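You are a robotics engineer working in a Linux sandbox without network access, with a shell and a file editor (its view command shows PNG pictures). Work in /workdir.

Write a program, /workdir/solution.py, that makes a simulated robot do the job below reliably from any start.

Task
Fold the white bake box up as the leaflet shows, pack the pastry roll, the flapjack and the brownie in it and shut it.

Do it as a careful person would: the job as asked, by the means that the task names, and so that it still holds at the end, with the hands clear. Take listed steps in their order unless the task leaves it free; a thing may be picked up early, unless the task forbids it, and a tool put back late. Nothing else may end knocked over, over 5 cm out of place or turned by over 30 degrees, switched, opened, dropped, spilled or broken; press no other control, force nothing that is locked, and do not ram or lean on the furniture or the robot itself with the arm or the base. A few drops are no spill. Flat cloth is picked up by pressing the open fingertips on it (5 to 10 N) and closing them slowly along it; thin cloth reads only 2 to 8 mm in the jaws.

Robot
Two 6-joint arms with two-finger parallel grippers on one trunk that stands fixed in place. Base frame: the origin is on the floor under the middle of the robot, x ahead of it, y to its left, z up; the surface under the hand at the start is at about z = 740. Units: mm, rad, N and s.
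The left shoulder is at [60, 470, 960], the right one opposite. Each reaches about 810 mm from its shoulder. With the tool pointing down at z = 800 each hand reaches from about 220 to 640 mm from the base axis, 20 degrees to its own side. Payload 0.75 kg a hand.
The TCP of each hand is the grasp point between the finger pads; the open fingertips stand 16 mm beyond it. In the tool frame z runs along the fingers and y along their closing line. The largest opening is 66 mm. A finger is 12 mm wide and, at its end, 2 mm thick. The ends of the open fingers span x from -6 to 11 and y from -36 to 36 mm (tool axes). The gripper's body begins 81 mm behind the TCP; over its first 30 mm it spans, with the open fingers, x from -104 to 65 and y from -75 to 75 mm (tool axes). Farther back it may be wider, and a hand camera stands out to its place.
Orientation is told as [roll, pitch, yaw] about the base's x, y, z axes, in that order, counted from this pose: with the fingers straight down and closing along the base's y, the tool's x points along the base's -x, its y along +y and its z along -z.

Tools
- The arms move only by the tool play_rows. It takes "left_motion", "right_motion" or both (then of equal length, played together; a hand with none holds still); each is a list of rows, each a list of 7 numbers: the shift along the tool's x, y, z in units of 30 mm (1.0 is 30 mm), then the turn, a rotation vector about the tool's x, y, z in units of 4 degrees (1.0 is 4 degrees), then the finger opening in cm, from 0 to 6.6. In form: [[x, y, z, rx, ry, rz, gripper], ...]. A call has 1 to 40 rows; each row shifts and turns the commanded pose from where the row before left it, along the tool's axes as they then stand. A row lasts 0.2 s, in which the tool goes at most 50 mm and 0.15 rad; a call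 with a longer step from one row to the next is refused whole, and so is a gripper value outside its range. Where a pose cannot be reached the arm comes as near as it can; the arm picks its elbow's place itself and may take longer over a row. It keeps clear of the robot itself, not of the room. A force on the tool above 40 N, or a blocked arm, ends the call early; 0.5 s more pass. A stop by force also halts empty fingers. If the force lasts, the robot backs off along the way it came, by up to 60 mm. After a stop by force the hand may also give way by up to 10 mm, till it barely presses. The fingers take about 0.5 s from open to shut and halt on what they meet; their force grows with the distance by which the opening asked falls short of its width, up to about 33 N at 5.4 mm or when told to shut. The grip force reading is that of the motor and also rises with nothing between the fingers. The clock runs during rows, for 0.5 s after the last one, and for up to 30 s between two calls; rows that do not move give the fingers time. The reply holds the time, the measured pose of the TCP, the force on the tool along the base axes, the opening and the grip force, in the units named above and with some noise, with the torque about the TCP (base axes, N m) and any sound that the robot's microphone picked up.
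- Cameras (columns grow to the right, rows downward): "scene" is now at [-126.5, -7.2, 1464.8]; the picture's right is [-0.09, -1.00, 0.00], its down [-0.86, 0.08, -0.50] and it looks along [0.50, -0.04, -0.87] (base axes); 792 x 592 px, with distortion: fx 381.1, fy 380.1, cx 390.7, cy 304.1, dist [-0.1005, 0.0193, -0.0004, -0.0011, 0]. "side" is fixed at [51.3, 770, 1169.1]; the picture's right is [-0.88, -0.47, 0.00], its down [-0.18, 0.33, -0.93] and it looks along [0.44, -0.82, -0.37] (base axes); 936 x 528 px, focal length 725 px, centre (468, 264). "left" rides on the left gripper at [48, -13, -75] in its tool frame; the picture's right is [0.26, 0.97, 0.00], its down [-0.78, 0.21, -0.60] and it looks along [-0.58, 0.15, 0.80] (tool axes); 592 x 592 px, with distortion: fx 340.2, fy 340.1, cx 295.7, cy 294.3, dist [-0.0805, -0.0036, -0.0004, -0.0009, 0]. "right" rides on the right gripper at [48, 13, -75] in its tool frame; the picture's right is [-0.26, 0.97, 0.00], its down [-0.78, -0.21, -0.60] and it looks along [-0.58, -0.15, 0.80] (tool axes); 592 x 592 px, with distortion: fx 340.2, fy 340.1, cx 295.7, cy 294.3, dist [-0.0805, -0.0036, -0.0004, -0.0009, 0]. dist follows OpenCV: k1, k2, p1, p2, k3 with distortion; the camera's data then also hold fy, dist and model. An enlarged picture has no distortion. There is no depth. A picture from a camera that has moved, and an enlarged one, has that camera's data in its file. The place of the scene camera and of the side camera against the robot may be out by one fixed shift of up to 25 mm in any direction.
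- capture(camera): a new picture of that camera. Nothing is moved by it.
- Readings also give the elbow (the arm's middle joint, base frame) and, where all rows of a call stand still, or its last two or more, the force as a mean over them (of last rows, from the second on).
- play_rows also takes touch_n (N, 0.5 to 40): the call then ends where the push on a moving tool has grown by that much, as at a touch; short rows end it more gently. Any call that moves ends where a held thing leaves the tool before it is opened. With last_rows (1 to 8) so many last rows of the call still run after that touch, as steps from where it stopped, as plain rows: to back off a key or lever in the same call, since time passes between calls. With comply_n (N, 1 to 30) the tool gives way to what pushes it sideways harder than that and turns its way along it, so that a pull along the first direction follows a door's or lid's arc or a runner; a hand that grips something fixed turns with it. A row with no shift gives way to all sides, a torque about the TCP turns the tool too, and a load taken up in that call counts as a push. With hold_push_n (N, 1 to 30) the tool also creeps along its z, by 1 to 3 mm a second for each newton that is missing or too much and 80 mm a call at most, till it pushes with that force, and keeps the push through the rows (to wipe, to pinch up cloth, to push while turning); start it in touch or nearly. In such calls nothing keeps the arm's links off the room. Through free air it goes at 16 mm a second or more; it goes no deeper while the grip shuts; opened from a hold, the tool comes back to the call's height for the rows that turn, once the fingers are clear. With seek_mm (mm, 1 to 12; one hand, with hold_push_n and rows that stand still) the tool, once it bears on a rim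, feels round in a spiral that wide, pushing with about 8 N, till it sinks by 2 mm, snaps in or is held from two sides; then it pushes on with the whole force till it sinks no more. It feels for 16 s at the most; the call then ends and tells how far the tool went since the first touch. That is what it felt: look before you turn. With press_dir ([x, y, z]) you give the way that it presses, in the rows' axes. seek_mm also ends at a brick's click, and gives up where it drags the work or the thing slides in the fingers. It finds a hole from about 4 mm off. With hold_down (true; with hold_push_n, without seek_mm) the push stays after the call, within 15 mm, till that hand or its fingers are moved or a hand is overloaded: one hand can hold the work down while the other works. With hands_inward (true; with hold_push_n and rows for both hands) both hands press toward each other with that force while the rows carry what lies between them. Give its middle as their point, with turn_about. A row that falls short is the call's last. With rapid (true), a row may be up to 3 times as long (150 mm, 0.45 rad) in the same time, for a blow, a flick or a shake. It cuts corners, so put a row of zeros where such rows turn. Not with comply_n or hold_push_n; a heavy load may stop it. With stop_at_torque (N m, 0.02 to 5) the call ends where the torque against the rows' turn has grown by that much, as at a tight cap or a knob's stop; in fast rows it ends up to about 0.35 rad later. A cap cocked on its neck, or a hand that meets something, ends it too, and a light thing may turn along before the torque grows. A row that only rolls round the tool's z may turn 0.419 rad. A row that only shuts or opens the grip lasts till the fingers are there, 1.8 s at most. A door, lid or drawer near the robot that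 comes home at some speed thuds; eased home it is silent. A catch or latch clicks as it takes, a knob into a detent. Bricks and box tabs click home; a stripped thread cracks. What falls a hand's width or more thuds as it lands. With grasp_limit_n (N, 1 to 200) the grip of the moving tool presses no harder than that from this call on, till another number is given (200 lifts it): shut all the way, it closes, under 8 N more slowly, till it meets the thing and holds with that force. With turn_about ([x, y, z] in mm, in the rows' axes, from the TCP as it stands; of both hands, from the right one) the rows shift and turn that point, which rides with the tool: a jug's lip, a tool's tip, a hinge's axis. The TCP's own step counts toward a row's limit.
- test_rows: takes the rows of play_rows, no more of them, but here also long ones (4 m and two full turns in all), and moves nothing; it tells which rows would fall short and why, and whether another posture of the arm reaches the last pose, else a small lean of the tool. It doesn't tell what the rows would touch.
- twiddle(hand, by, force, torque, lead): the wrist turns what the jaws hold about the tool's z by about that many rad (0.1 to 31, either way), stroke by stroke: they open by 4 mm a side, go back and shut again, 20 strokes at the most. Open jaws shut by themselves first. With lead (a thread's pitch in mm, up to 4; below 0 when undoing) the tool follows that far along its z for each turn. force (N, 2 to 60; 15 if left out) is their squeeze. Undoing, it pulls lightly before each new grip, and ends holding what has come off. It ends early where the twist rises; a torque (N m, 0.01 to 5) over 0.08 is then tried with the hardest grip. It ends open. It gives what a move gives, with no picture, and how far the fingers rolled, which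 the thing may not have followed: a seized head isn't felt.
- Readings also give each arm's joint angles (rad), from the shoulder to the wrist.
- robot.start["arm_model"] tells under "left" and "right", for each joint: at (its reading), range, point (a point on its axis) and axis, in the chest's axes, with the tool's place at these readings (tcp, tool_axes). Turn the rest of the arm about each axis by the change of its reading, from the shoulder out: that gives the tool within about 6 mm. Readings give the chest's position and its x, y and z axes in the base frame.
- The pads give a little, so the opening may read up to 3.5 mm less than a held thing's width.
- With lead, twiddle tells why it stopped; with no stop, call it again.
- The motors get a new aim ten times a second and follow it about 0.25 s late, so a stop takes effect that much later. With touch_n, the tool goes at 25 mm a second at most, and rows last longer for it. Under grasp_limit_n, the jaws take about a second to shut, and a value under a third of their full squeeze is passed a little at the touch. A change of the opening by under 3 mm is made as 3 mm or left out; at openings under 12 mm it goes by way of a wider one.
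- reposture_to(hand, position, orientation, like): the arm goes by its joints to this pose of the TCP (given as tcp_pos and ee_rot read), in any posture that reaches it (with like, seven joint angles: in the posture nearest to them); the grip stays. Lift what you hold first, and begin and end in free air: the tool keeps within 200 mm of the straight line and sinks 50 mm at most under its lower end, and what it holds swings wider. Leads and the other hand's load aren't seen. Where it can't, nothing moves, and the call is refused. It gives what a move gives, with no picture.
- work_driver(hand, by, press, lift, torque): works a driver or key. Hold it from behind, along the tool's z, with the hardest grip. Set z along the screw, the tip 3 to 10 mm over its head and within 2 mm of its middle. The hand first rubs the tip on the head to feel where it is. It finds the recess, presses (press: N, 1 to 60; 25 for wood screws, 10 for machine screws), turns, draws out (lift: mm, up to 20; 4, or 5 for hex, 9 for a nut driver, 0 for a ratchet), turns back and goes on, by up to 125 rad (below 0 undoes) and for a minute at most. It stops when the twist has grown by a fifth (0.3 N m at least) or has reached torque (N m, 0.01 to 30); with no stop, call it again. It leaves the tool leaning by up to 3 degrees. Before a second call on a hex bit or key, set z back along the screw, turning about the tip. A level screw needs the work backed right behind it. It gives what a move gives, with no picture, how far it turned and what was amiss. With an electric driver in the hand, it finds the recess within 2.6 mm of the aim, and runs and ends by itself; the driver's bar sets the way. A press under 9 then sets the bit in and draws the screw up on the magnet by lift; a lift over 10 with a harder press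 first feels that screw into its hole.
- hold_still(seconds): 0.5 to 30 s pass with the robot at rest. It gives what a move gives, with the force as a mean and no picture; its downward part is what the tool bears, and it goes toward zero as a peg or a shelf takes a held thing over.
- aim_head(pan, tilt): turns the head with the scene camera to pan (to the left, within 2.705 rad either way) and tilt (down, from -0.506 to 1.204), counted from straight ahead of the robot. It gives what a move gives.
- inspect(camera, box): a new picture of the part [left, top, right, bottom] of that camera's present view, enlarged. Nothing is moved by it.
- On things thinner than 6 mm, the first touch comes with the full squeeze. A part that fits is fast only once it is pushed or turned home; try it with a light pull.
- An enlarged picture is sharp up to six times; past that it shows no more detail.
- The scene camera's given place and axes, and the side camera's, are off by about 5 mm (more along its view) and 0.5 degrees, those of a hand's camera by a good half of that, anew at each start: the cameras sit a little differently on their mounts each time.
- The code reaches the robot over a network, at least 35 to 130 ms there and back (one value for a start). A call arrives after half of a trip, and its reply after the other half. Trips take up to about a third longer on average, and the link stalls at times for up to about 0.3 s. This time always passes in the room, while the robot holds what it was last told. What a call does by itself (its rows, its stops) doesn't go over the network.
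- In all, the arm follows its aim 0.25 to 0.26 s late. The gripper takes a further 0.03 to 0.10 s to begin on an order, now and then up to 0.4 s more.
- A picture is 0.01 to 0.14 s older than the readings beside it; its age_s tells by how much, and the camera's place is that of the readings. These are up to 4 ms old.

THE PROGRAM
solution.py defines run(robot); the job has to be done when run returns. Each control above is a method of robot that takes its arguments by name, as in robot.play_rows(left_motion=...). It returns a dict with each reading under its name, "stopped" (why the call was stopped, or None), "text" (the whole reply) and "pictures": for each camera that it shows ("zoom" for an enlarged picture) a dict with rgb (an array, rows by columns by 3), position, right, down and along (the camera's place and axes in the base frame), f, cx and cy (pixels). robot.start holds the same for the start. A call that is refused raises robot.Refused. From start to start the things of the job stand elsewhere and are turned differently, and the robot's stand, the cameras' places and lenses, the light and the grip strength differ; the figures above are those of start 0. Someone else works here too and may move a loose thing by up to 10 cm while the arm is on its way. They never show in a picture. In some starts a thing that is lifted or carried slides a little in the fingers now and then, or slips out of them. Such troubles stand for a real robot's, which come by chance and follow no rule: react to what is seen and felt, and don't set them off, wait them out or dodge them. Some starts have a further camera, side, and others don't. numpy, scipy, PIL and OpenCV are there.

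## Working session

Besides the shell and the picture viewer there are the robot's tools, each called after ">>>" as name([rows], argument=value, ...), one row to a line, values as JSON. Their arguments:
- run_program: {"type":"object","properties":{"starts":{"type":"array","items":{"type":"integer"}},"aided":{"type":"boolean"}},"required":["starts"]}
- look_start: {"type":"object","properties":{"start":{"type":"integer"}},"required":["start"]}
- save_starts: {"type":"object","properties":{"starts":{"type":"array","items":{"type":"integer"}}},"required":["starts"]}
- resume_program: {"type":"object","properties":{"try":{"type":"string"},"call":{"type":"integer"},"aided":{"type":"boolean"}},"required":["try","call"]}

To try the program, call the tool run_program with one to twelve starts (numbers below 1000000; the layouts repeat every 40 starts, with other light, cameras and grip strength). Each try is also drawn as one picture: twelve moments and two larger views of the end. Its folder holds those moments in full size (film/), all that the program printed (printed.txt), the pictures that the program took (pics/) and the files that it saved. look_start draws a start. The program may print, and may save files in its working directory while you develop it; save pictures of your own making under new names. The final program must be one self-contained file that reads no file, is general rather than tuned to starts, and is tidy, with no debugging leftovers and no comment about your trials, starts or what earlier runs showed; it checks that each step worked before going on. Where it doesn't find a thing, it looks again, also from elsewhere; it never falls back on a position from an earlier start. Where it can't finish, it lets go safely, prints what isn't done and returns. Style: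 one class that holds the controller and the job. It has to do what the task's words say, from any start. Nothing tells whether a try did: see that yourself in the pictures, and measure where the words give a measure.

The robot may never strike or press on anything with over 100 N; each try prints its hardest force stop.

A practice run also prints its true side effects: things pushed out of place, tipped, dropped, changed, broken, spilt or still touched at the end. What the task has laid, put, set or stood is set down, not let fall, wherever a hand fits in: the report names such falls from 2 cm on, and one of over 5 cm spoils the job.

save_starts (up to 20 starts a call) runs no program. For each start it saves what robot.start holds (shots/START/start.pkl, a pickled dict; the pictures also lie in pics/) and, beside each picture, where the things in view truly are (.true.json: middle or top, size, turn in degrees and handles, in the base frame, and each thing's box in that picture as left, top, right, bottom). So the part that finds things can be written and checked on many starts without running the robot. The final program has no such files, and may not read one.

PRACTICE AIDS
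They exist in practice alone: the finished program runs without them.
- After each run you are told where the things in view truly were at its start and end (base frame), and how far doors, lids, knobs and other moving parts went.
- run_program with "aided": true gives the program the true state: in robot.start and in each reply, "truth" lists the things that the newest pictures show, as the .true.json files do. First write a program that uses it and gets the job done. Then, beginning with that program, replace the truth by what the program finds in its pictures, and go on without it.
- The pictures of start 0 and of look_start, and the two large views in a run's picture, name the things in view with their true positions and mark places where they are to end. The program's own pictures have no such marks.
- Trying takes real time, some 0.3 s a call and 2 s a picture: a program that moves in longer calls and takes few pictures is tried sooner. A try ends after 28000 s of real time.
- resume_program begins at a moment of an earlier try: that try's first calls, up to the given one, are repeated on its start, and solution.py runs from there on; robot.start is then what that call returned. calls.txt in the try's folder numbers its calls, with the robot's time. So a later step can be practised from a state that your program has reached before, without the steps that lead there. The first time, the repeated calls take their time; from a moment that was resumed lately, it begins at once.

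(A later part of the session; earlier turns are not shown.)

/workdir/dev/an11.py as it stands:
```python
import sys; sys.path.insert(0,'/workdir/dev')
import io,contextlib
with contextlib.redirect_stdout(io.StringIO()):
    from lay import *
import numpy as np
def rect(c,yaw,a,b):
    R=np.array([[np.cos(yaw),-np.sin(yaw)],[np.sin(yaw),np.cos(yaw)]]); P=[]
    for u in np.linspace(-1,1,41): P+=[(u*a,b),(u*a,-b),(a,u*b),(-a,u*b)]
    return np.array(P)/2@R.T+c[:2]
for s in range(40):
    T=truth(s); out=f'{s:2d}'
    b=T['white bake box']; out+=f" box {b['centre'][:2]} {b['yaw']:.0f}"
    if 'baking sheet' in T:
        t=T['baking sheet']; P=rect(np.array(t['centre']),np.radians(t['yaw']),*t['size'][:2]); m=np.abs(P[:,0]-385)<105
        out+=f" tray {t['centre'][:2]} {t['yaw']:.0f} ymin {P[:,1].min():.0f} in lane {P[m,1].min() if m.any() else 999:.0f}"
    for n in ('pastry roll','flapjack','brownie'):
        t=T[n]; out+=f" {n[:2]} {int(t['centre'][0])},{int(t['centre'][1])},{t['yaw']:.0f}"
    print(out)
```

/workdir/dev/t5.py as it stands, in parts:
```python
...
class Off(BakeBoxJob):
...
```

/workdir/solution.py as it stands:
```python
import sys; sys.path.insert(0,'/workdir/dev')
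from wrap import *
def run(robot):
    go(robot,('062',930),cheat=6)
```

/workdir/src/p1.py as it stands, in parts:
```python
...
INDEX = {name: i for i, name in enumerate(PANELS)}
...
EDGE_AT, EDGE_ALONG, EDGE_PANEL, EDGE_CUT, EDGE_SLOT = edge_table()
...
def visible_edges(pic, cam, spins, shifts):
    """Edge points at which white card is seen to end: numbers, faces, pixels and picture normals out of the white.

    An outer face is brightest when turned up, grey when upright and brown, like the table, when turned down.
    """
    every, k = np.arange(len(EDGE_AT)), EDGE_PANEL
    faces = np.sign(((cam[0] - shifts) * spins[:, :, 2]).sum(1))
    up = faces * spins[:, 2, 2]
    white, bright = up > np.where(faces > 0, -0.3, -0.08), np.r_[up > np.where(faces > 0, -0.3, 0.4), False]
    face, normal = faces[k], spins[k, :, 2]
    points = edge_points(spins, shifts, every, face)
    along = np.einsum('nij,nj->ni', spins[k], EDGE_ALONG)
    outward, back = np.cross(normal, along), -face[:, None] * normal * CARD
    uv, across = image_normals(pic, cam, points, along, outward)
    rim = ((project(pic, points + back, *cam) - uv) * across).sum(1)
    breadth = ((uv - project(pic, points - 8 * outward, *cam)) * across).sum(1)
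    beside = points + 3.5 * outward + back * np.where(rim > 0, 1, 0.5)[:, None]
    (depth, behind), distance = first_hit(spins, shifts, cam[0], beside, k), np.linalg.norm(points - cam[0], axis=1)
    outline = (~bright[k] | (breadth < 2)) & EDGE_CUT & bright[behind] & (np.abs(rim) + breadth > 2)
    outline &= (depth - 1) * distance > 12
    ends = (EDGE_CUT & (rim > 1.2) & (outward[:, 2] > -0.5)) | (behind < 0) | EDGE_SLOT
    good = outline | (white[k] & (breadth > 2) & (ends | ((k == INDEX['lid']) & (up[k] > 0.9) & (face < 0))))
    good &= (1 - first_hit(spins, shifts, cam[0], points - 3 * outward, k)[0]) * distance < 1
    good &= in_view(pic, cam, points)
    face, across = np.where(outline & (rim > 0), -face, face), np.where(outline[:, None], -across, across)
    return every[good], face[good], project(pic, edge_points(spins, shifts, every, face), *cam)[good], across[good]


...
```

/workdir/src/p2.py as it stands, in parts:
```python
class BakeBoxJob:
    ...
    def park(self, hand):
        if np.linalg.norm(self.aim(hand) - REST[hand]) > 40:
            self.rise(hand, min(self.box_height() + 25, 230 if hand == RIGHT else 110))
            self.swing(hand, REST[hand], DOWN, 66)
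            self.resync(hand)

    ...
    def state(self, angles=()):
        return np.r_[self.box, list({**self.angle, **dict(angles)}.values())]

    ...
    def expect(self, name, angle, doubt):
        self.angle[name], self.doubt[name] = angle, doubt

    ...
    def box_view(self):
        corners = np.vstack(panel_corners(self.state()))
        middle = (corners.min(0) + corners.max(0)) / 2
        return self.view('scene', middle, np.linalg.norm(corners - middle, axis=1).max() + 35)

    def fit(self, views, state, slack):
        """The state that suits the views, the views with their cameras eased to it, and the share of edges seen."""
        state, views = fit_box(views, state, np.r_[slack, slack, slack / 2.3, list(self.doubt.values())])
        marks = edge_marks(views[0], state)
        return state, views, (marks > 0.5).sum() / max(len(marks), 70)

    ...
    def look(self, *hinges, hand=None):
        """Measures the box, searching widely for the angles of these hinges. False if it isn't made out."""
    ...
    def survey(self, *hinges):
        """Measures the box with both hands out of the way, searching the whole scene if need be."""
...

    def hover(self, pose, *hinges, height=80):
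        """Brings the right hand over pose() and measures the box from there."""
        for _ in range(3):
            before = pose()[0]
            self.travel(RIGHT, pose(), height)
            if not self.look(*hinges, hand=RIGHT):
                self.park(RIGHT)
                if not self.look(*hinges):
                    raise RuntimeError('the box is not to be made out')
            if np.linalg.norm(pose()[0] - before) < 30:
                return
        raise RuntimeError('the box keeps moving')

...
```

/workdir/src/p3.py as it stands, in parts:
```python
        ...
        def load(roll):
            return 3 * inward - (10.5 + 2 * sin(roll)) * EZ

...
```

```bash
cd /workdir && sed -n 330,580p src/p3.py; cat dev/wrap.py; cat dev/t5.py; cat go.sh lg build.sh
```

```text
        """The left hand holds the base while the right takes the far wing and swings back wall and lid up."""
        def pose(back, flip, opening=None):
            point = self.spot('left wing', (108.8, -195, 0), {'back': back})
            return self.pose(point, 90 + flip, back - 40, 90, opening)

        self.place(FOR_PACKING)
        start = self.angle['back']
        flip = self.best_flip(lambda f: [pose(back, f) for back in (start, 40, 74)])
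        self.pin((-30, 5, CARD), 32)
        self.look()
        tip, tool, _ = pose(start, flip)
        self.travel(RIGHT, (tip - 80 * tool[:, 2], tool, 30), 90)
        self.move(RIGHT, (tip - 60 * tool[:, 2],), (tip,), speed=70)
        self.squeeze(RIGHT, 0, 10)
        if self.opening(RIGHT) < 0.9:
            raise RuntimeError('the wing is not between the fingers')
        self.expect('back', 34, 15)
        self.move(RIGHT, *[pose(back, flip) for back in np.linspace(start, 74, 11)], speed=60)
        self.wait(8)
        self.move(RIGHT, *[pose(back, flip) for back in np.linspace(74, 38, 5)], speed=60)
        self.squeeze(RIGHT, 26)
        tip, tool, _ = pose(38, flip)
        self.move(RIGHT, (tip - 90 * tool[:, 2],))
        self.survey('back')

    # ------------------------------------------------------------ packing

    def grasp(self, name):
        """The best pose for the left hand at a bake, and its lean: along the bake, askew only for reach."""
        x, y, yaw = self.bakes[name]
        options = []
        for turn, lean, tilt, skew in itertools.product(range(0, 360, 90 if name == 'brownie' else 180), (30, 38, 45),
                                                        (0, -6, 6, -12, 12), (0, -10, 10, -20, 20)):
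            tool = rz(yaw + turn + skew) @ rx(tilt) @ ry(-lean) @ DOWN
            centre = np.array([x, y, TABLE + 4 + BAKES[name][2] / 2])
            tip = centre + tool[:, 2] * (BAKES[name][2] / 2 - 9 - abs(tilt) / 5) / cos(lean)
            body, q = tip + HAND_CORNERS @ tool.T, self.solve(LEFT, tip, tool)
            if q is not None and np.linalg.norm(body[-1] - SHOULDER[LEFT]) < 594:
                over_deck = (body[:, 0] < 210) & (body[:, 2] < 875)
                cost = lean / 4 + abs(tilt) + 1.5 * abs(skew) + 100 * over_deck.any() + 20 * (abs(q[5]) > 2.6)
                cost += 6 * unit(tool[:2, 2]) @ unit((SHOULDER[LEFT] - tip)[:2]) + 15 * (body[:4, 1].min() < 0)
                options.append((cost, turn, lean, tilt, skew))
        if not options:
            raise RuntimeError(f'the {name} is out of reach')
        _, turn, lean, tilt, skew = min(options)

        def pose(place, tilt=0, lean=lean):
            tool = rz(place[2]) @ rx(tilt) @ ry(-lean) @ DOWN
            centre = np.array([*place[:2], TABLE + 4 + BAKES[name][2] / 2])
            return centre + tool[:, 2] * (BAKES[name][2] / 2 - 9 - abs(tilt) / 5) / cos(lean), tool

        return pose, turn + skew, tilt

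    def put(self, name):
        """Takes a bake, with a soft grip, and sets it down in its lane of the box."""
        self.park(RIGHT)
        pose, turn, tilt = self.grasp(name)
        in_box = np.abs(self.local(placed(ZERO, self.bakes[name]))[:2]).max() < 85
        tip, tool = pose(self.bakes[name] + (0, 0, turn), tilt)
        back = -unit(tool[:, 2] * (1, 1, 0))
        self.travel(LEFT, (tip + 25 * back, tool, min(66, BAKES[name][1] + (12 if in_box else 22))), 85)
        self.move(LEFT, (tip + 25 * back + (60 if in_box else 42) * EZ,))
        self.settle(LEFT)
        place, mark, _ = fit_bake(self.colour_view(LEFT), name, self.bakes[name], 3)
        if mark < 1.3 and not in_box:
            known = self.bakes[name]
            self.find_bakes(name)
            if np.abs(self.bakes[name] - known)[:2].max() > 5:
                return
            self.travel(LEFT, (tip, tool, min(66, BAKES[name][1] + 22)), 85)
        elif not in_box:
            tip, tool = pose((place + self.bakes[name]) / 2 + (0, 0, turn), tilt)
        self.move(LEFT, (tip + 30 * EZ, tool), (tip,), speed=40)
        self.squeeze(LEFT, 0, 5)
        width = self.opening(LEFT)
        if width < 15:
            self.squeeze(LEFT, 60)
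            return self.find_bakes(name)
        self.carrying = True
        self.move(LEFT, (tip + 40 * EZ,), speed=50)
        tip, tool = pose((*self.world((BAKES[name][5], -6, 0))[:2], self.box[2] - 90))
        self.rise(LEFT, 82)
        self.swing(LEFT, tip + 70 * EZ, tool)
        self.move(LEFT, (tip + 32 * EZ,), speed=50)
        self.settle(LEFT)
        if self.opening(LEFT) < 15:
            raise RuntimeError('it has slipped out of the fingers')
        self.move(LEFT, (tip,), speed=25)
        self.carrying = False
        self.squeeze(LEFT, self.opening(LEFT) + 9)
        self.move(LEFT, (tip + 75 * EZ,), speed=50)

    def spread(self):
        """Opens the fingers between the two long bakes, to make room for the brownie."""
        tip, tool, _ = self.pose((0, -10, 12), -90, 30, 90)
        self.travel(LEFT, (tip, tool, 0), 82)
        self.move(LEFT, (tip + 25 * EZ,), speed=60)
        self.settle(LEFT)
        self.move(LEFT, (tip,), speed=30)
        self.move(LEFT, *[(None, None, opening) for opening in range(4, 57, 4)], grasp_limit_n=6)
        self.move(LEFT, (None, None, 44), (tip + 70 * EZ,), speed=60)

    def packed(self, name, neatly=True):
        """Whether a bake is seen to lie in the box, clear of the lid's wings and flap, and neatly in its lane."""
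        self.find_bakes(name)
        x, y, _ = self.local(placed(ZERO, self.bakes[name]))
        lane, askew = BAKES[name][5], abs(wrap(self.bakes[name][2] - self.box[2] - 90, 180))
        inside = abs(x) < 72 and -36 < y < 24
        if not neatly or name == 'brownie':
            return inside and (not neatly or abs(x) < 20)
        return inside and x * np.sign(lane) > 30 and (askew < 10 or abs(x) > 48)

    def pack(self, name):
        def act():
            self.place(FOR_PACKING, 25)
            if name == 'brownie' and not self.packed(name, False):
                self.spread()
            self.put(name)
            self.survey()

        self.insist(lambda: self.packed(name), act, 6)

    # ------------------------------------------------------------ shutting

    def shut_lid(self):
        """The right hand sweeps the lid over and backs the rear wall while the left steers the flap in."""
        def sweep(back, lid, along, lean, width=0, off=2.5):
            finger = self.spot('lid', (0, -125 - along, -off), {'back': back, 'lid': max(lid, start['lid'])})
            return self.stand(finger - width * np.array([0, cos(lean), sin(lean)]), 90, lean, width, flip)

        def backing(lid):
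            roll = 90 - lid + np.degrees(np.arcsin((1.5 - 1.5 * cos(lid) + 14.5 * sin(lid)) / 62))
            return self.stand((0, -75.5, 38), 90, roll, 62, flip)

        def on_flap(lid, flap, off=4.5):
            along = min(29, (52.5 + 138.2 * cos(lid) - 63) / sin(lid + flap - 90))
            point = self.spot('flap', (0, -263.2 - along, -off), {'back': 90, 'lid': lid, 'flap': flap})
            return (self.world(point),)

        start, flip, ahead = dict(self.angle), 0, rz(self.box[2]) @ EY
        flip = self.best_flip(lambda f: [self.stand((0, y, z), 90, lean, 0, f)
                                         for y, z, lean in ((-220, 90, 68), (-78, 162, 58), (-50, 50, 15))])
        stop, tool, _ = self.pose((0, 77, 40), -90, 48, 90)
        self.travel(LEFT, (stop + 25 * ahead, tool, 40), 90)
        self.move(LEFT, (stop + 12 * ahead,), (stop,), speed=50, grasp_limit_n=200)
        self.settle(LEFT)
        lean = min(70, 150 - start['back'] - start['lid'])
        tip, tool, _ = sweep(start['back'], 0, 122, lean, 0, 22)
        self.swing(RIGHT, tip - 60 * ahead + 40 * EZ, tool, 0)
        self.move(RIGHT, (tip,), grasp_limit_n=200)
        self.settle(RIGHT)
        for name in ('back', 'lid', 'flap'):
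            self.doubt[name] = 25
        self.move(RIGHT, *[sweep(*step) for step in (
            (start['back'], 0, 122, lean), (70, 0, 114, min(lean, 62)), (90, 0, 110, min(lean, 58)),
            (90, 12, 106, 56), (90, 25, 102, 54))], speed=50)
        for step in ((90, 36, 96, 50), (90, 48, 90, 45), (90, 48, 50, 36), (90, 48, 50, 36, 62)):
            self.move(RIGHT, sweep(*step), speed=40)
            if self.lag(RIGHT)[2] > 9:
                raise RuntimeError('a wing is caught on the wall')
        for lid in (max(50, start['lid']), 58):
            self.move(RIGHT, backing(lid), speed=30)
            self.settle(RIGHT)
        flap = start['flap']
        self.move(LEFT, (stop + 25 * ahead,), (on_flap(58, flap, 18)[0] + 15 * ahead,), on_flap(58, flap, 12))
        self.settle(LEFT)
        self.move(LEFT, *[on_flap(58, angle) for angle in np.linspace(flap, 110, 4)], speed=30)
        for lid, flap, pressed in ((63, 110, 64), (68, 110, 70), (72, 110, 76), (76, 110, 81), (80, 100, 86)):
            self.move(LEFT, on_flap(lid, flap), speed=30)
            self.move(RIGHT, backing(pressed), speed=30)
        tip = self.aim(LEFT)
        self.move(LEFT, (tip + 25 * ahead + 10 * EZ,), (tip + 60 * ahead + 50 * EZ,), speed=50)
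        self.move(RIGHT, (self.aim(RIGHT) - 6 * ahead + 10 * EZ,), speed=20)
        self.move(RIGHT, (self.aim(RIGHT) - 60 * ahead + 60 * EZ,), speed=50)
        for name, angle in (('back', 88), ('lid', 82), ('flap', 85)):
            self.expect(name, angle, 25)
        self.survey('back', 'lid', 'flap')

    def press_lid(self):
        """Presses the tucked lid down level with the rim."""
        flip = self.best_flip(lambda f: [self.pose((0, 50, 54), 90 + f)])
        self.hover(lambda: self.pose((0, 50, 54), 90 + flip, opening=50), height=self.box_height() + 40)
        tip, tool, grip = self.pose((0, 50, 54), 90 + flip, opening=50)
        self.descend(RIGHT, (tip + 25 * EZ, tool, grip))
        self.settle(RIGHT)
        self.move(RIGHT, (tip, None, None, -1 * EZ), speed=20)
        self.wait(10)
        self.expect('lid', 92, 8)
        self.survey('lid')

    def shut(self):
        def raised():
            return 180 - self.angle['back'] - self.angle['lid']

        def act():
            if raised() > 17:
                self.place(FOR_PACKING, 25)
                self.shut_lid()
            else:
                self.press_lid()

        self.insist(lambda: raised() < 2.5, act, 6)

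    # ------------------------------------------------------------ the job

    def steps(self):
        return [
            ('find the flat box', self.find_blank),
            ('measure the right arm', lambda: self.calibrate(RIGHT)),
            ('draw the box near', self.draw_near),
            ('fold up the nearer side', lambda: self.crease(SIDES[int(cos(self.box[2]) < 0)], 74, 88)),
            ('turn the box square', lambda: self.place(FOR_WALLS)),
            ('measure both arms', lambda: self.calibrate(RIGHT, LEFT)),
            ('fold up the other side', lambda: self.crease(min(SIDES, key=self.angle.get), 74, 88, FOR_WALLS)),
            ('fold in the right ears', lambda: self.fold_ears('right', -1)),
            ('fold in the left ears', lambda: self.fold_ears('left', 1)),
            ('raise the front wall', lambda: self.insist(lambda: self.angle['front'] > 38, self.raise_front)),
            ('lock the front wall', lambda: self.insist(lambda: self.clicked, self.lock_front)),
            ('fold the right wing', lambda: self.crease('right wing', 88, 94, FOR_NEAR_WING)),
            ('fold the left wing', lambda: self.crease('left wing', 88, 94, FOR_FAR_WING)),
            ('fold the flap', lambda: self.crease('flap', 50, 58, FOR_FLAP)),
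            ('raise the back wall', lambda: self.insist(lambda: self.angle['back'] > 24, self.raise_back)),
            *[(f'pack the {name}', lambda name=name: self.pack(name)) for name in BAKES],
            ('shut the lid', self.shut),
        ]

    def work(self):
        steps = self.steps()
        try:
            while steps:
                steps[0][1]()
                print(f'done: {steps.pop(0)[0]}')
        except self.troubles as trouble:
            print(f'stopped, as {trouble}; not done: {", ".join(name for name, _ in steps)}')
            try:
                self.withdraw()
            except self.troubles as trouble:
                print(f'the hands could not be drawn back: {trouble}')


def run(robot):
    BakeBoxJob(robot).work()
"""Development wrapper: logs estimates against the truth, saves marks to resume from."""
import sys, pickle, time, traceback, os
sys.path.insert(0,'/workdir/dev')
from final import *
import final
np.set_printoptions(precision=0,suppress=True,linewidth=200)
TRUE={'front':'front wall','top':'wall top','inner':'inner wall','back':'back wall','lid':'lid','flap':'lid flap','left wing':'left lid wing','right wing':'right lid wing'}
ABBR={n:''.join(w[0] for w in n.split()).upper() if ' ' in n else n[:2] for n in HINGES}
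def fmt(v): return ','.join(f'{x:.0f}' for x in v)
class Lab(BakeBoxJob):
    first=0; until=99; cheat=0
    def __init__(self,robot):
        super().__init__(robot); self.calls=0; self.known={}; self.shown={}; self.step=0; self.file=open('log.txt','w'); self.looks=[]; self.depth=[]; self.pending=[]
    def note(self,s): print(f'[{self.calls}] {s}',file=self.file,flush=True)
    def call(self,name,**a):
        self.calls+=1
        try: r=super().call(name,**a)
        except self.robot.Refused as e: self.note(f'REFUSED {name} {str(e)[:200]}'); raise
        self.known.update({t['name']:t for t in r.get('truth',[])})
        for l in r.get('text','').split('\n'):
            if re.search('heard|short|reach',l): self.note('  <> '+l[:200])
        h='left' if 'left_motion' in a or a.get('hand')=='left' else 'right'
        if name in('play_rows','reposture_to'):
            with open('trace.txt','a') as f: print(self.calls,name[:4],h[0],len(a.get(h+'_motion',())),'q',np.round(self.read_joints(h),3).tolist(),'sent-q',np.round((self.sent[h]-self.read_joints(h))*1000).astype(int).tolist(),'F',fmt(self.last[h+'_contact_force']),'T',self.last[h+'_wrist_torque'],file=f)
        if r.get('stopped'): self.note('  STOP '+str(r['stopped'])[:200])
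        return r
    def tang(self,n):
        t=self.known.get('white bake box '+TRUE.get(n,n)); return np.nan if t is None else t['now']
    def true_box(self):
        T={t['name']:t for t in self.last.get('truth',[])}
        if 'white bake box' not in T: return None
        b=T['white bake box']; A=[(0,0)]; B=[b['centre'][:2]]
        for k,v in {'right side':(-91.5,0),'left side':(91.5,0),'front wall':(0,74),'back wall':(0,-74)}.items():
            if 'white bake box '+k in T: A.append(v); B.append(T['white bake box '+k]['pivot'][:2])
        A=np.array(A,float);B=np.array(B,float); a=A-A.mean(0); bb=B-B.mean(0)
        yaw=np.degrees(np.arctan2((a[:,0]*bb[:,1]-a[:,1]*bb[:,0]).sum(),(a*bb).sum())) if len(A)>1 else b['yaw']-180
        return np.array([*(B.mean(0)-rz(yaw)[:2,:2]@A.mean(0)),yaw+wrap(b['yaw']-yaw,180)/2])
    def say(self,tag,*hands,every=False):
        s=tag+':'; b=self.true_box()
        if b is not None:
            d=self.box-b; s+=f" box {fmt(b)} err {d[0]:.0f},{d[1]:.0f},{wrap(d[2]):.1f}"+(f" TILT{self.known['white bake box']['tilt']}" if self.known['white bake box']['tilt'] else '')
        else: s+=f' est {fmt(self.box)}'
        for n in HINGES:
            t,e=self.tang(n),self.angle[n]
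            if np.isnan(t):
                if abs(e-self.shown.get(n,0))>1.5: s+=f' {ABBR[n]}({e:.0f})'; self.shown[n]=e
            elif abs(t-self.shown.get(n,0))>1.5 or (not hands and abs(t-e)>4) or (every and abs(t)>1):
                s+=f" {ABBR[n]}{t:.0f}"+(f"({e:.0f})" if not hands and abs(t-e)>1.5 else ''); self.shown[n]=t
        for h in hands:
            s+=f" | {h[0]} {fmt(self.local(self.aim(h)))} lag {fmt(self.lag(h)@rz(self.box[2]))} w{self.opening(h):.0f} g{self.last[h+'_finger_force']:.0f}"
        self.note(s)
    def play(self,hand,steps,**o):
        try: super().play(hand,steps,**o)
        finally:
            f=sys._getframe(1); names=[]
            while f and len(names)<3: names.append(f.f_code.co_name); f=f.f_back
            if 'settle' not in names: self.say('    ~'+'<'.join(n for n in names if n not in('move','inner','play')),hand)
    def view(self,camera,*a):
        v=super().view(camera,*a)
        self.pending.append(({k:x for k,x in v[0].items() if k not in('white','clear','smooth','rgb')},v[1],cv2.imencode('.png',v[0]['rgb'])[1])); self.pending=self.pending[-3:]
        return v
    def fit(self,views,state,slack):
        r=super().fit(views,state,slack); self.shares=getattr(self,'shares',[])+[r[2]]; return r
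    def look(self,*hinges,hand=None):
        self.pending=[]; self.shares=[]; before=self.state(); doubt=dict(self.doubt)
        ok=super().look(*hinges,hand=hand)
        self.say(f"  look{'' if ok else ' FAILED'} {' '.join(ABBR[h] for h in hinges)} {(hand or '')[:1]} {'/'.join(f'{s:.2f}'[1:] if s<.995 else '1' for s in self.shares)}")
        b=self.true_box()
        pickle.dump(dict(views=self.pending,before=before,doubt=doubt,hinges=hinges,hand=hand,after=self.state(),ok=ok,true=np.r_[self.box if b is None else b,[self.tang(n) for n in HINGES]]),open(f'look{self.calls}.pkl','wb'))
        if self.cheat and b is not None:
            wrong=[n for n in HINGES if abs(self.tang(n)-self.angle[n])>self.cheat]
            for n in wrong: self.expect(n,self.tang(n),2.)
            e=self.box-b-getattr(self,'gauge',np.array([-8,2.5,-0.2])); e[2]=wrap(e[2])
            if not ok or np.abs(e*[1,1,2]).max()>self.cheat: self.box=self.box-e; wrong.append('base')
            if wrong: self.note('  CHEAT '+' '.join(ABBR.get(n,n) for n in wrong))
            return True
        return ok
    def colour_view(self,camera,*zoom):
        v=super().colour_view(camera,*zoom)
        pickle.dump(dict(view=self.pending[-1],tints=self.tints[camera],truth={n:self.known.get(n) for n in BAKES},state=self.state(),bakes=self.bakes),open(f'colour{self.calls}.pkl','wb'))
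        return v
    def find_bakes(self,wanted):
        try: super().find_bakes(wanted)
        finally:
            s='  bakes'
            for n,p in self.bakes.items():
                s+=f' {n[:2]} {fmt(self.local(placed(ZERO,p))[:2])},{wrap(p[2]-self.box[2]-90,180):.0f}'; t=self.known.get(n)
                if t: s+=f" (err {fmt(p[:2]-t['centre'][:2])},{wrap(p[2]-t['yaw'],90 if n=='brownie' else 180):.0f}"+(f" tilt {t['tilt']}" if t['tilt']>3 else '')+')'
            self.note(s)
    def adjust(self,matches,fingers):
        super().adjust(matches,fingers)
        self.note('  calib '+' '.join(f"{m['pic']['camera'][0]}{len(m['points'])}" for m in matches)+' fingers '+str([len(f['points']) for f in fingers.values()]))
        for h in fingers: self.note(f"   {h} off {np.round(np.degrees(self.offset[h]),1).tolist()} cam {np.round(self.cam_error[h][:3],1).tolist()}")
        if self.true_box() is not None: self.gauge=self.box-self.true_box(); self.gauge[2]=wrap(self.gauge[2])
        self.say(f"   scene {fmt(self.cam_error['scene'][:3])}")
    def mark(self):
        d={k:v for k,v in self.__dict__.items() if k not in('robot','file','troubles','pending','first','until','cheat')}
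        d['last']={k:v for k,v in self.last.items() if k!='pictures'}
        d['scene']=self.scene and {k:v for k,v in self.scene.items() if k not in('white','clear','smooth','tints','unhidden')}
        if d['scene']: d['scene']['rgb']=np.zeros(self.scene['rgb'].shape[:2]+(0,),np.uint8)
        pickle.dump(d,open(f'mark{self.calls}.pkl','wb'))
    def restore(self,run,call):
        import glob
        self.__dict__.update(pickle.load(open(glob.glob(f'/workdir/runs/{run}*/mark{call}.pkl')[0],'rb'))); self.first=self.step
        if self.__dict__.pop('fresh',0):
            self.last=self.robot.start
            for h in HANDS: self.resync(h)
    def insist(self,done,act,tries=4):
        def logged():
            self.mark(); self.note(f'* try ({getattr(act,"__qualname__","").replace("BakeBoxJob.","").split(".")[0]})')
            try: act()
            except self.troubles as e: self.note(f'TROUBLE {e}'); raise
        return super().insist(done,logged,tries)
    def steps(self):
        def logged(k,name,f):
            def g():
                self.step=k; self.mark(); self.note(f"=== {k} {name} t={self.last['time']:.0f}"); f(); self.say('= end',every=True); self.step=k+1; self.mark()
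            return name,g
        return [logged(k,*s) for k,s in enumerate(super().steps()) if self.first<=k<=self.until]
def go(robot,resume=None,until=99,cls=Lab,cheat=0):
    j=cls(robot)
    if resume: j.restore(*resume)
    j.until=until; j.cheat=cheat
    final.print=lambda s:None if s.startswith('done') else print(f'[{j.calls}]',s)
    try: j.work()
    except Exception: traceback.print_exc(file=sys.stdout)
    print('ended at step',j.step,'call',j.calls,'time',j.last['time'])
"""t5.py RUN [calls]: replays saved looks through the present code"""
import sys,glob,pickle,time,re; sys.path.insert(0,'/workdir/dev')
from ov import *
from wrap import ABBR,fmt
class Off(BakeBoxJob):
    def __init__(self,d,views):
        self.box=d['before'][:3].copy(); self.angle=dict(zip(HINGES,d['before'][3:])); self.doubt=dict(d['doubt']); self.v=views; self.shares=[]
    def box_view(self): return self.v[0]
    def view(self,h): return self.v[-1]
    def fit(self,*a):
        r=super().fit(*a); self.shares.append(r[2]); return r
def replay(run,c,hinges=None):
    d,views=load(run,c); j=Off(d,views); t=time.time(); hinges=d['hinges'] if hinges is None else hinges
    ok=j.look(*hinges,hand=d['hand'] if len(views)>1 else None); T=d['true']; e=j.box-T[:3]
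    s=f"{run}/{c} {'' if ok else 'FAIL '}{' '.join(ABBR[h] for h in hinges)} {(d['hand'] or '')[:1]} {'/'.join(f'{x:.2f}'[1:] if x<.995 else '1' for x in j.shares)} err {e[0]:.1f},{e[1]:.1f},{wrap(e[2]):.1f}"
    for n,a,b in zip(HINGES,j.state()[3:],T[3:]):
        if abs(a-b)>2.5 or n in hinges: s+=f' {ABBR[n]}{b:.0f}({a:.0f})'
    return j,views,s+f' {time.time()-t:.1f}s'
if __name__=='__main__':
    run=sys.argv[1]; calls=[c for c in sys.argv[2:] if c[0]!='-'] or sorted(int(re.search(r'look(\d+)',f).group(1)) for f in glob.glob(f'/workdir/runs/{run}*/look*.pkl'))
    ims=[]
    for c in calls:
        j,views,s=replay(run,c); print(s)
        if '-d' in sys.argv or '-s' in sys.argv:
            for v in views[:1 if '-s' in sys.argv else 2]: ims.append(draw(fit_box([v],j.state(),np.r_[1,1,.5,np.zeros(len(HINGES))])[1][0],j.state(),640))
    if ims: sheet(ims,2)
#!/bin/sh
# go.sh [args of go]: dev solution
cd /workdir; ./build.sh >/dev/null || exit 1
printf "import sys; sys.path.insert(0,'/workdir/dev')\nfrom wrap import *\ndef run(robot):\n    go(robot$1)\n" > solution.py
#!/bin/sh
# lg RUN [from] [to] [v]: log lines between calls; v also shows moves
f=$(ls -d /workdir/runs/$1* | tail -1)/log.txt
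awk -v a=${2:-0} -v b=${3:-99999} -v v=${4:-q} '{n=substr($1,2)+0; if(n>=a&&n<=b&&(v=="v"||index($0,"    ~")==0)) print}' $f | sed 's/   */ /g'
#!/bin/sh
cd /workdir; cat src/p1.py src/p2.py src/p3.py > dev/final.py; python -c "import sys; sys.path.insert(0,'dev'); import final" && wc -l dev/final.py
```

```bash
cd /workdir && python - <<'E'
s=open('src/p1.py').read()
s=s.replace("""    ends = (EDGE_CUT & (rim > 1.2) & (outward[:, 2] > -0.5)) | (behind < 0) | EDGE_SLOT
""","""    ends = (EDGE_CUT & (rim > 1.2) & (outward[:, 2] > -0.5)) | ((behind < 0) & (bright[k] | (outward[:, 2] > 0.5)))
""").replace("(ends | ((k == INDEX['lid'])","(ends | EDGE_SLOT | ((k == INDEX['lid'])")
open('src/p1.py','w').write(s)
E
./build.sh; python dev/t5.py 062 563 692 784 867 905 930; python dev/t5.py 057 300 334 386 512; python dev/t5.py 064 1027 1077 1081 1093 -s
```

```text
1599 dev/final.py
062/563 fr to in  .84/.84/.86 err -7.6,1.6,-0.6 fr90(89) to80(54) in99(62) RS89(84) 0.9s
062/692   .94/.94 err -8.1,2.0,0.0 0.1s
062/784 LW r .94/.94/.94 err -7.2,-0.2,-0.2 LW98(97) 0.9s
062/867  r .92/.92 err -8.8,2.0,-0.1 0.2s
062/905   .95/.95 err -7.6,1.5,-0.1 0.2s
062/930 ba  .89/.97/.96 err -7.8,2.1,0.1 ba33(34) 0.5s
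057/300   .99/.99 err -8.3,2.4,-0.4 0.1s
057/334 RFE r 1/1/1 err -10.1,1.6,-0.5 RFE89(89) 0.8s
057/386 LFE r .99/.99/.99 err -9.4,1.9,-0.2 LFE88(89) 0.8s
057/512 fr to  .99/.99/.88 err -8.3,2.4,0.0 fr50(53) to28(62) 0.7s
064/1027   .88/.89 err -7.8,2.1,0.1 in89(92) 0.1s
064/1077 ba li fl  .56/.56/.55/.56/.56/.63 err -6.7,1.3,0.2 to89(92) ba87(100) li85(72) fl92(102) RW92(95) 1.2s
064/1081  r .94/.90 err -8.2,-1.8,0.0 to89(92) ba87(90) li85(82) 0.2s
064/1093 li  .95/.98/.98 err -8.9,0.8,0.1 to89(92) li94(93) fl86(92) 0.4s
```

View /workdir/v/a.png

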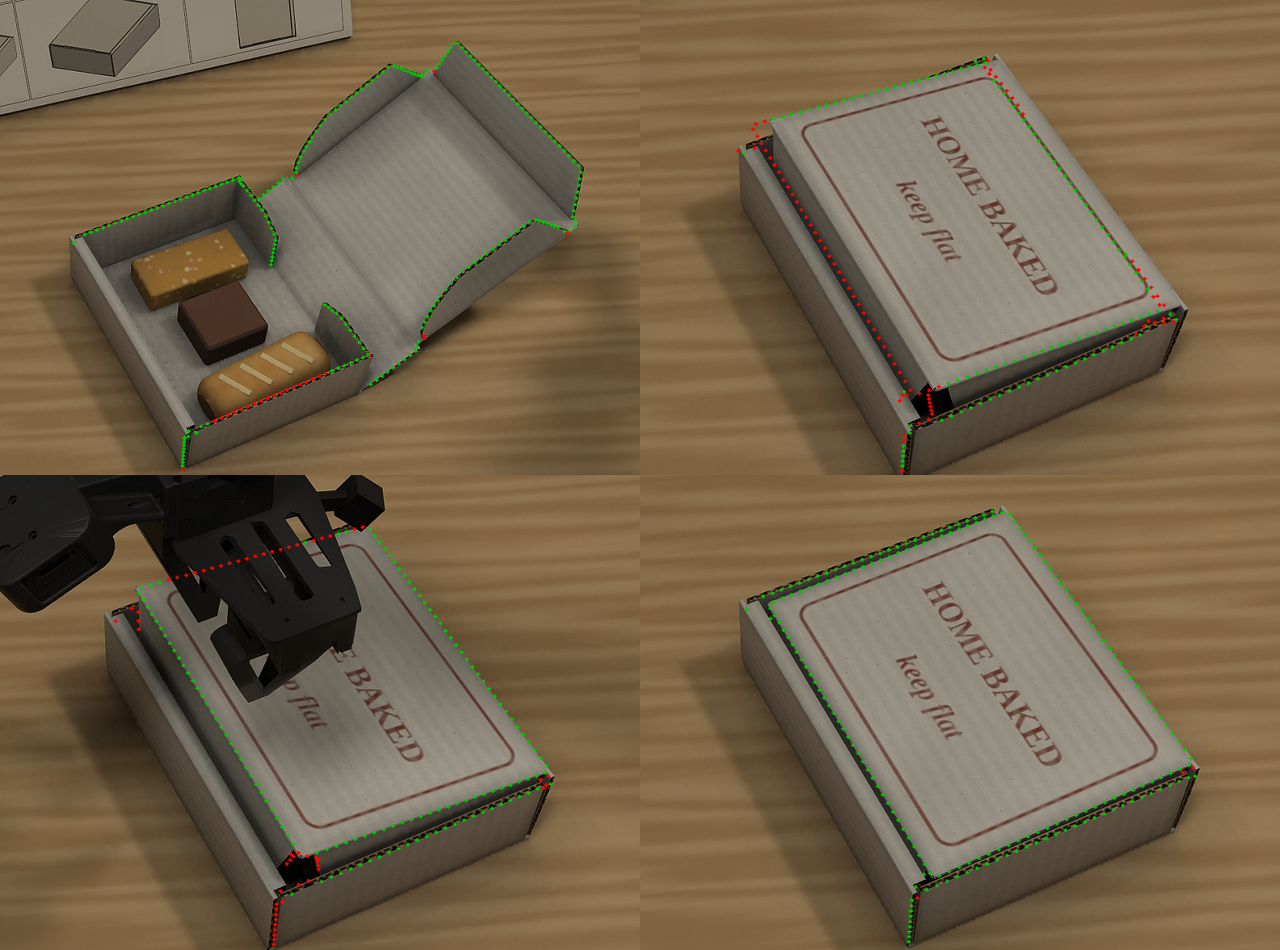

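```bash
cd /workdir && python - <<'E'
s=open('src/p2.py').read()
s=s.replace('''    def hover(self, pose, *hinges, height=80):
''','''    def choose(self, guesses):
        """Takes on the guess at some hinges' angles that best suits a picture of the box."""
        for hand in HANDS:
            self.park(hand)
        view = self.box_view()
        self.doubt.update(dict.fromkeys(guesses[0], 3.))
        self.angle.update(max(guesses, key=lambda guess: self.fit([view], self.state(guess), 10)[2]))

    def hover(self, pose, *hinges, height=80):
''')
open('src/p2.py','w').write(s)
s=open('src/p3.py').read()
s=s.replace('''        for name, angle in (('back', 88), ('lid', 82), ('flap', 85)):
            self.expect(name, angle, 25)
        self.survey('back', 'lid', 'flap')
''','''        self.choose([dict(back=88, lid=lid, flap=88) for lid in (86, 80, 74)]
                    + [dict(back=back, lid=lid, flap=62) for back in range(40, 81, 8) for lid in range(20, 71, 8)])
        self.survey('lid')
''')
open('src/p3.py','w').write(s)
E
./build.sh; cat > dev/t6.py <<'E'
import sys; sys.path.insert(0,'/workdir/dev')
from t5 import *
d,views=load('064',1077); j=Off(d,views); j.park=lambda h:None
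t=time.time()
j.choose([dict(back=88, lid=lid, flap=88) for lid in (86, 80, 74)]+ [dict(back=back, lid=lid, flap=62) for back in range(40, 81, 8) for lid in range(20, 71, 8)])
print(np.round(j.shares,2),time.time()-t); print(j.look('lid'),j.state(),j.shares[-3:])
E
python dev/t6.py; python dev/an11.py 2>/dev/null | head -50
```

```text
1607 dev/final.py
[1. 1. 1. 0. 0. 0. 0. 0. 0. 0. 0. 0. 0. 0. 0. 0. 0. 0. 0. 0. 0. 0. 0. 0. 0. 0. 0. 0. 0. 0. 0. 0. 0. 0. 0. 0. 0. 0. 0. 0. 0. 0. 0. 0. 0.] 3.157174587249756
True [ 359. -132.   19.   88.   92.   92.   88.   84.   88.   89.   90.   89.   90.   91.   90.   90.   95.] [np.float64(0.975), np.float64(0.9811320754716981), np.float64(0.9748427672955975)]
 0 box [388.0, -37.0] -176 tray [474.0, 248.0] -110 ymin 130 in lane 158 pa 545,222,-106 fl 474,248,-115 br 401,275,-102
 1 box [410.0, -187.0] -177 tray [451.0, 197.0] 48 ymin 54 in lane 58 pa 395,247,52 fl 451,197,43 br 509,145,56
 2 box [417.0, -145.0] -175 pa 467,250,52 fl 523,200,43 br 581,147,56
 3 box [444.0, -196.0] 24 tray [496.0, 262.0] -10 ymin 125 in lane 137 pa 509,335,-6 fl 496,262,-15 br 483,185,-2
 4 box [480.0, -137.0] -173 tray [500.0, 169.0] -72 ymin 54 in lane 54 pa 571,193,-68 fl 500,169,-77 br 426,145,-64
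 5 box [401.0, -108.0] 160 tray [369.0, 180.0] -75 ymin 70 in lane 74 pa 441,200,-71 fl 369,180,-80 br 294,160,-67
 6 box [416.0, -116.0] -164 tray [396.0, 252.0] 76 ymin 144 in lane 147 pa 324,270,80 fl 396,252,71 br 472,234,84
 7 box [437.0, -79.0] 153 tray [422.0, 235.0] 110 ymin 117 in lane 117 pa 352,209,114 fl 422,235,105 br 495,262,118
 8 box [390.0, -115.0] 140 tray [392.0, 274.0] -117 ymin 146 in lane 146 pa 459,240,-113 fl 392,274,-122 br 323,310,-109
 9 box [421.0, -256.0] 157 tray [448.0, 180.0] 160 ymin 35 in lane 35 pa 423,109,164 fl 448,180,155 br 475,253,168
10 box [397.0, -114.0] 154 tray [524.0, 218.0] 17 ymin 75 in lane 75 pa 502,290,21 fl 524,218,12 br 547,144,25
11 box [404.0, -85.0] 178 tray [433.0, 260.0] 28 ymin 112 in lane 112 pa 397,326,32 fl 433,260,23 br 470,192,36
12 box [448.0, -120.0] -158 tray [396.0, 188.0] -102 ymin 84 in lane 86 pa 469,172,-98 fl 396,188,-107 br 320,205,-94
13 box [437.0, -146.0] -161 pa 523,175,-105 fl 453,200,-114 br 379,226,-101
14 box [412.0, -156.0] 167 pa 448,158,-147 fl 412,224,-156 br 374,292,-143
15 box [395.0, -103.0] 175 tray [487.0, 256.0] -2 ymin 128 in lane 131 pa 490,331,2 fl 487,256,-7 br 484,178,6
16 box [400.0, -53.0] -178 tray [506.0, 273.0] -80 ymin 173 in lane 173 pa 580,286,-76 fl 506,273,-85 br 429,260,-72
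17 box [505.0, -278.0] -167 tray [426.0, 130.0] -9 ymin -6 in lane -6 pa 438,204,-5 fl 426,130,-14 br 413,53,-1
18 box [405.0, -265.0] 146 tray [458.0, 109.0] -65 ymin -16 in lane -16 pa 526,140,-61 fl 458,109,-70 br 387,76,-57
19 box [395.0, -194.0] -179 tray [376.0, 139.0] -33 ymin -9 in lane -9 pa 417,202,-29 fl 376,139,-38 br 333,74,-25
20 box [393.0, -145.0] 176 tray [501.0, 270.0] 136 ymin 125 in lane 125 pa 448,216,140 fl 501,270,131 br 555,326,144
21 box [461.0, -171.0] 177 tray [433.0, 167.0] -155 ymin 20 in lane 20 pa 465,99,-151 fl 433,167,-160 br 400,237,-147
22 box [452.0, -207.0] -177 tray [414.0, 129.0] 9 ymin -7 in lane -7 pa 402,203,13 fl 414,129,4 br 426,52,17
23 box [437.0, -331.0] 146 tray [400.0, 111.0] 128 ymin -29 in lane -29 pa 341,65,132 fl 400,111,123 br 461,159,136
24 box [451.0, -47.0] 163 tray [394.0, 313.0] -79 ymin 211 in lane 211 pa 467,327,-75 fl 394,313,-84 br 317,298,-71
25 box [492.0, -261.0] -153 pa 656,132,-103 fl 584,154,-112 br 509,176,-99
26 box [441.0, -85.0] 145 tray [459.0, 218.0] 109 ymin 102 in lane 102 pa 388,193,113 fl 459,218,104 br 532,243,117
27 box [490.0, -186.0] 175 tray [377.0, 80.0] -80 ymin -20 in lane -18 pa 451,93,-76 fl 377,80,-85 br 300,67,-72
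28 box [402.0, -119.0] -179 tray [424.0, 329.0] 60 ymin 197 in lane 200 pa 359,366,64 fl 424,329,55 br 492,290,68
29 box [396.0, -161.0] 157 tray [430.0, 145.0] -116 ymin 18 in lane 29 pa 497,113,-112 fl 430,145,-121 br 360,179,-108
30 box [401.0, -303.0] 172 tray [396.0, 99.0] 62 ymin -30 in lane -30 pa 330,134,66 fl 396,99,57 br 465,62,70
31 box [430.0, -189.0] -172 tray [320.0, 212.0] -19 ymin 68 in lane 68 pa 344,283,-15 fl 320,212,-24 br 294,139,-11
32 box [396.0, -249.0] 175 tray [377.0, 115.0] -14 ymin -26 in lane -26 pa 395,188,-10 fl 377,115,-19 br 358,39,-6
33 box [392.0, -229.0] -167 tray [433.0, 122.0] -28 ymin -26 in lane -26 pa 468,188,-24 fl 433,122,-33 br 396,53,-20
34 box [436.0, -118.0] -166 tray [535.0, 177.0] -90 ymin 97 in lane 97 pa 610,177,-86 fl 535,177,-95 br 457,177,-82
35 box [464.0, -83.0] 173 tray [542.0, 254.0] -29 ymin 106 in lane 141 pa 578,320,-25 fl 542,254,-34 br 504,186,-21
36 box [405.0, -119.0] 165 tray [460.0, 217.0] 163 ymin 74 in lane 78 pa 439,145,167 fl 460,217,158 br 483,291,171
37 box [444.0, -159.0] -170 tray [497.0, 272.0] 120 ymin 140 in lane 140 pa 432,235,124 fl 497,272,115 br 565,311,128
38 box [389.0, -33.0] 162 tray [436.0, 322.0] 47 ymin 178 in lane 178 pa 381,373,51 fl 436,322,42 br 493,269,55
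39 box [423.0, -261.0] 153 tray [318.0, 114.0] 7 ymin -20 in lane -16 pa 309,189,11 fl 318,114,2 br 327,37,15
```

```bash
cd /workdir && ./go.sh "" && cat solution.py
```

```text
import sys; sys.path.insert(0,'/workdir/dev')
from wrap import *
def run(robot):
    go(robot)
```

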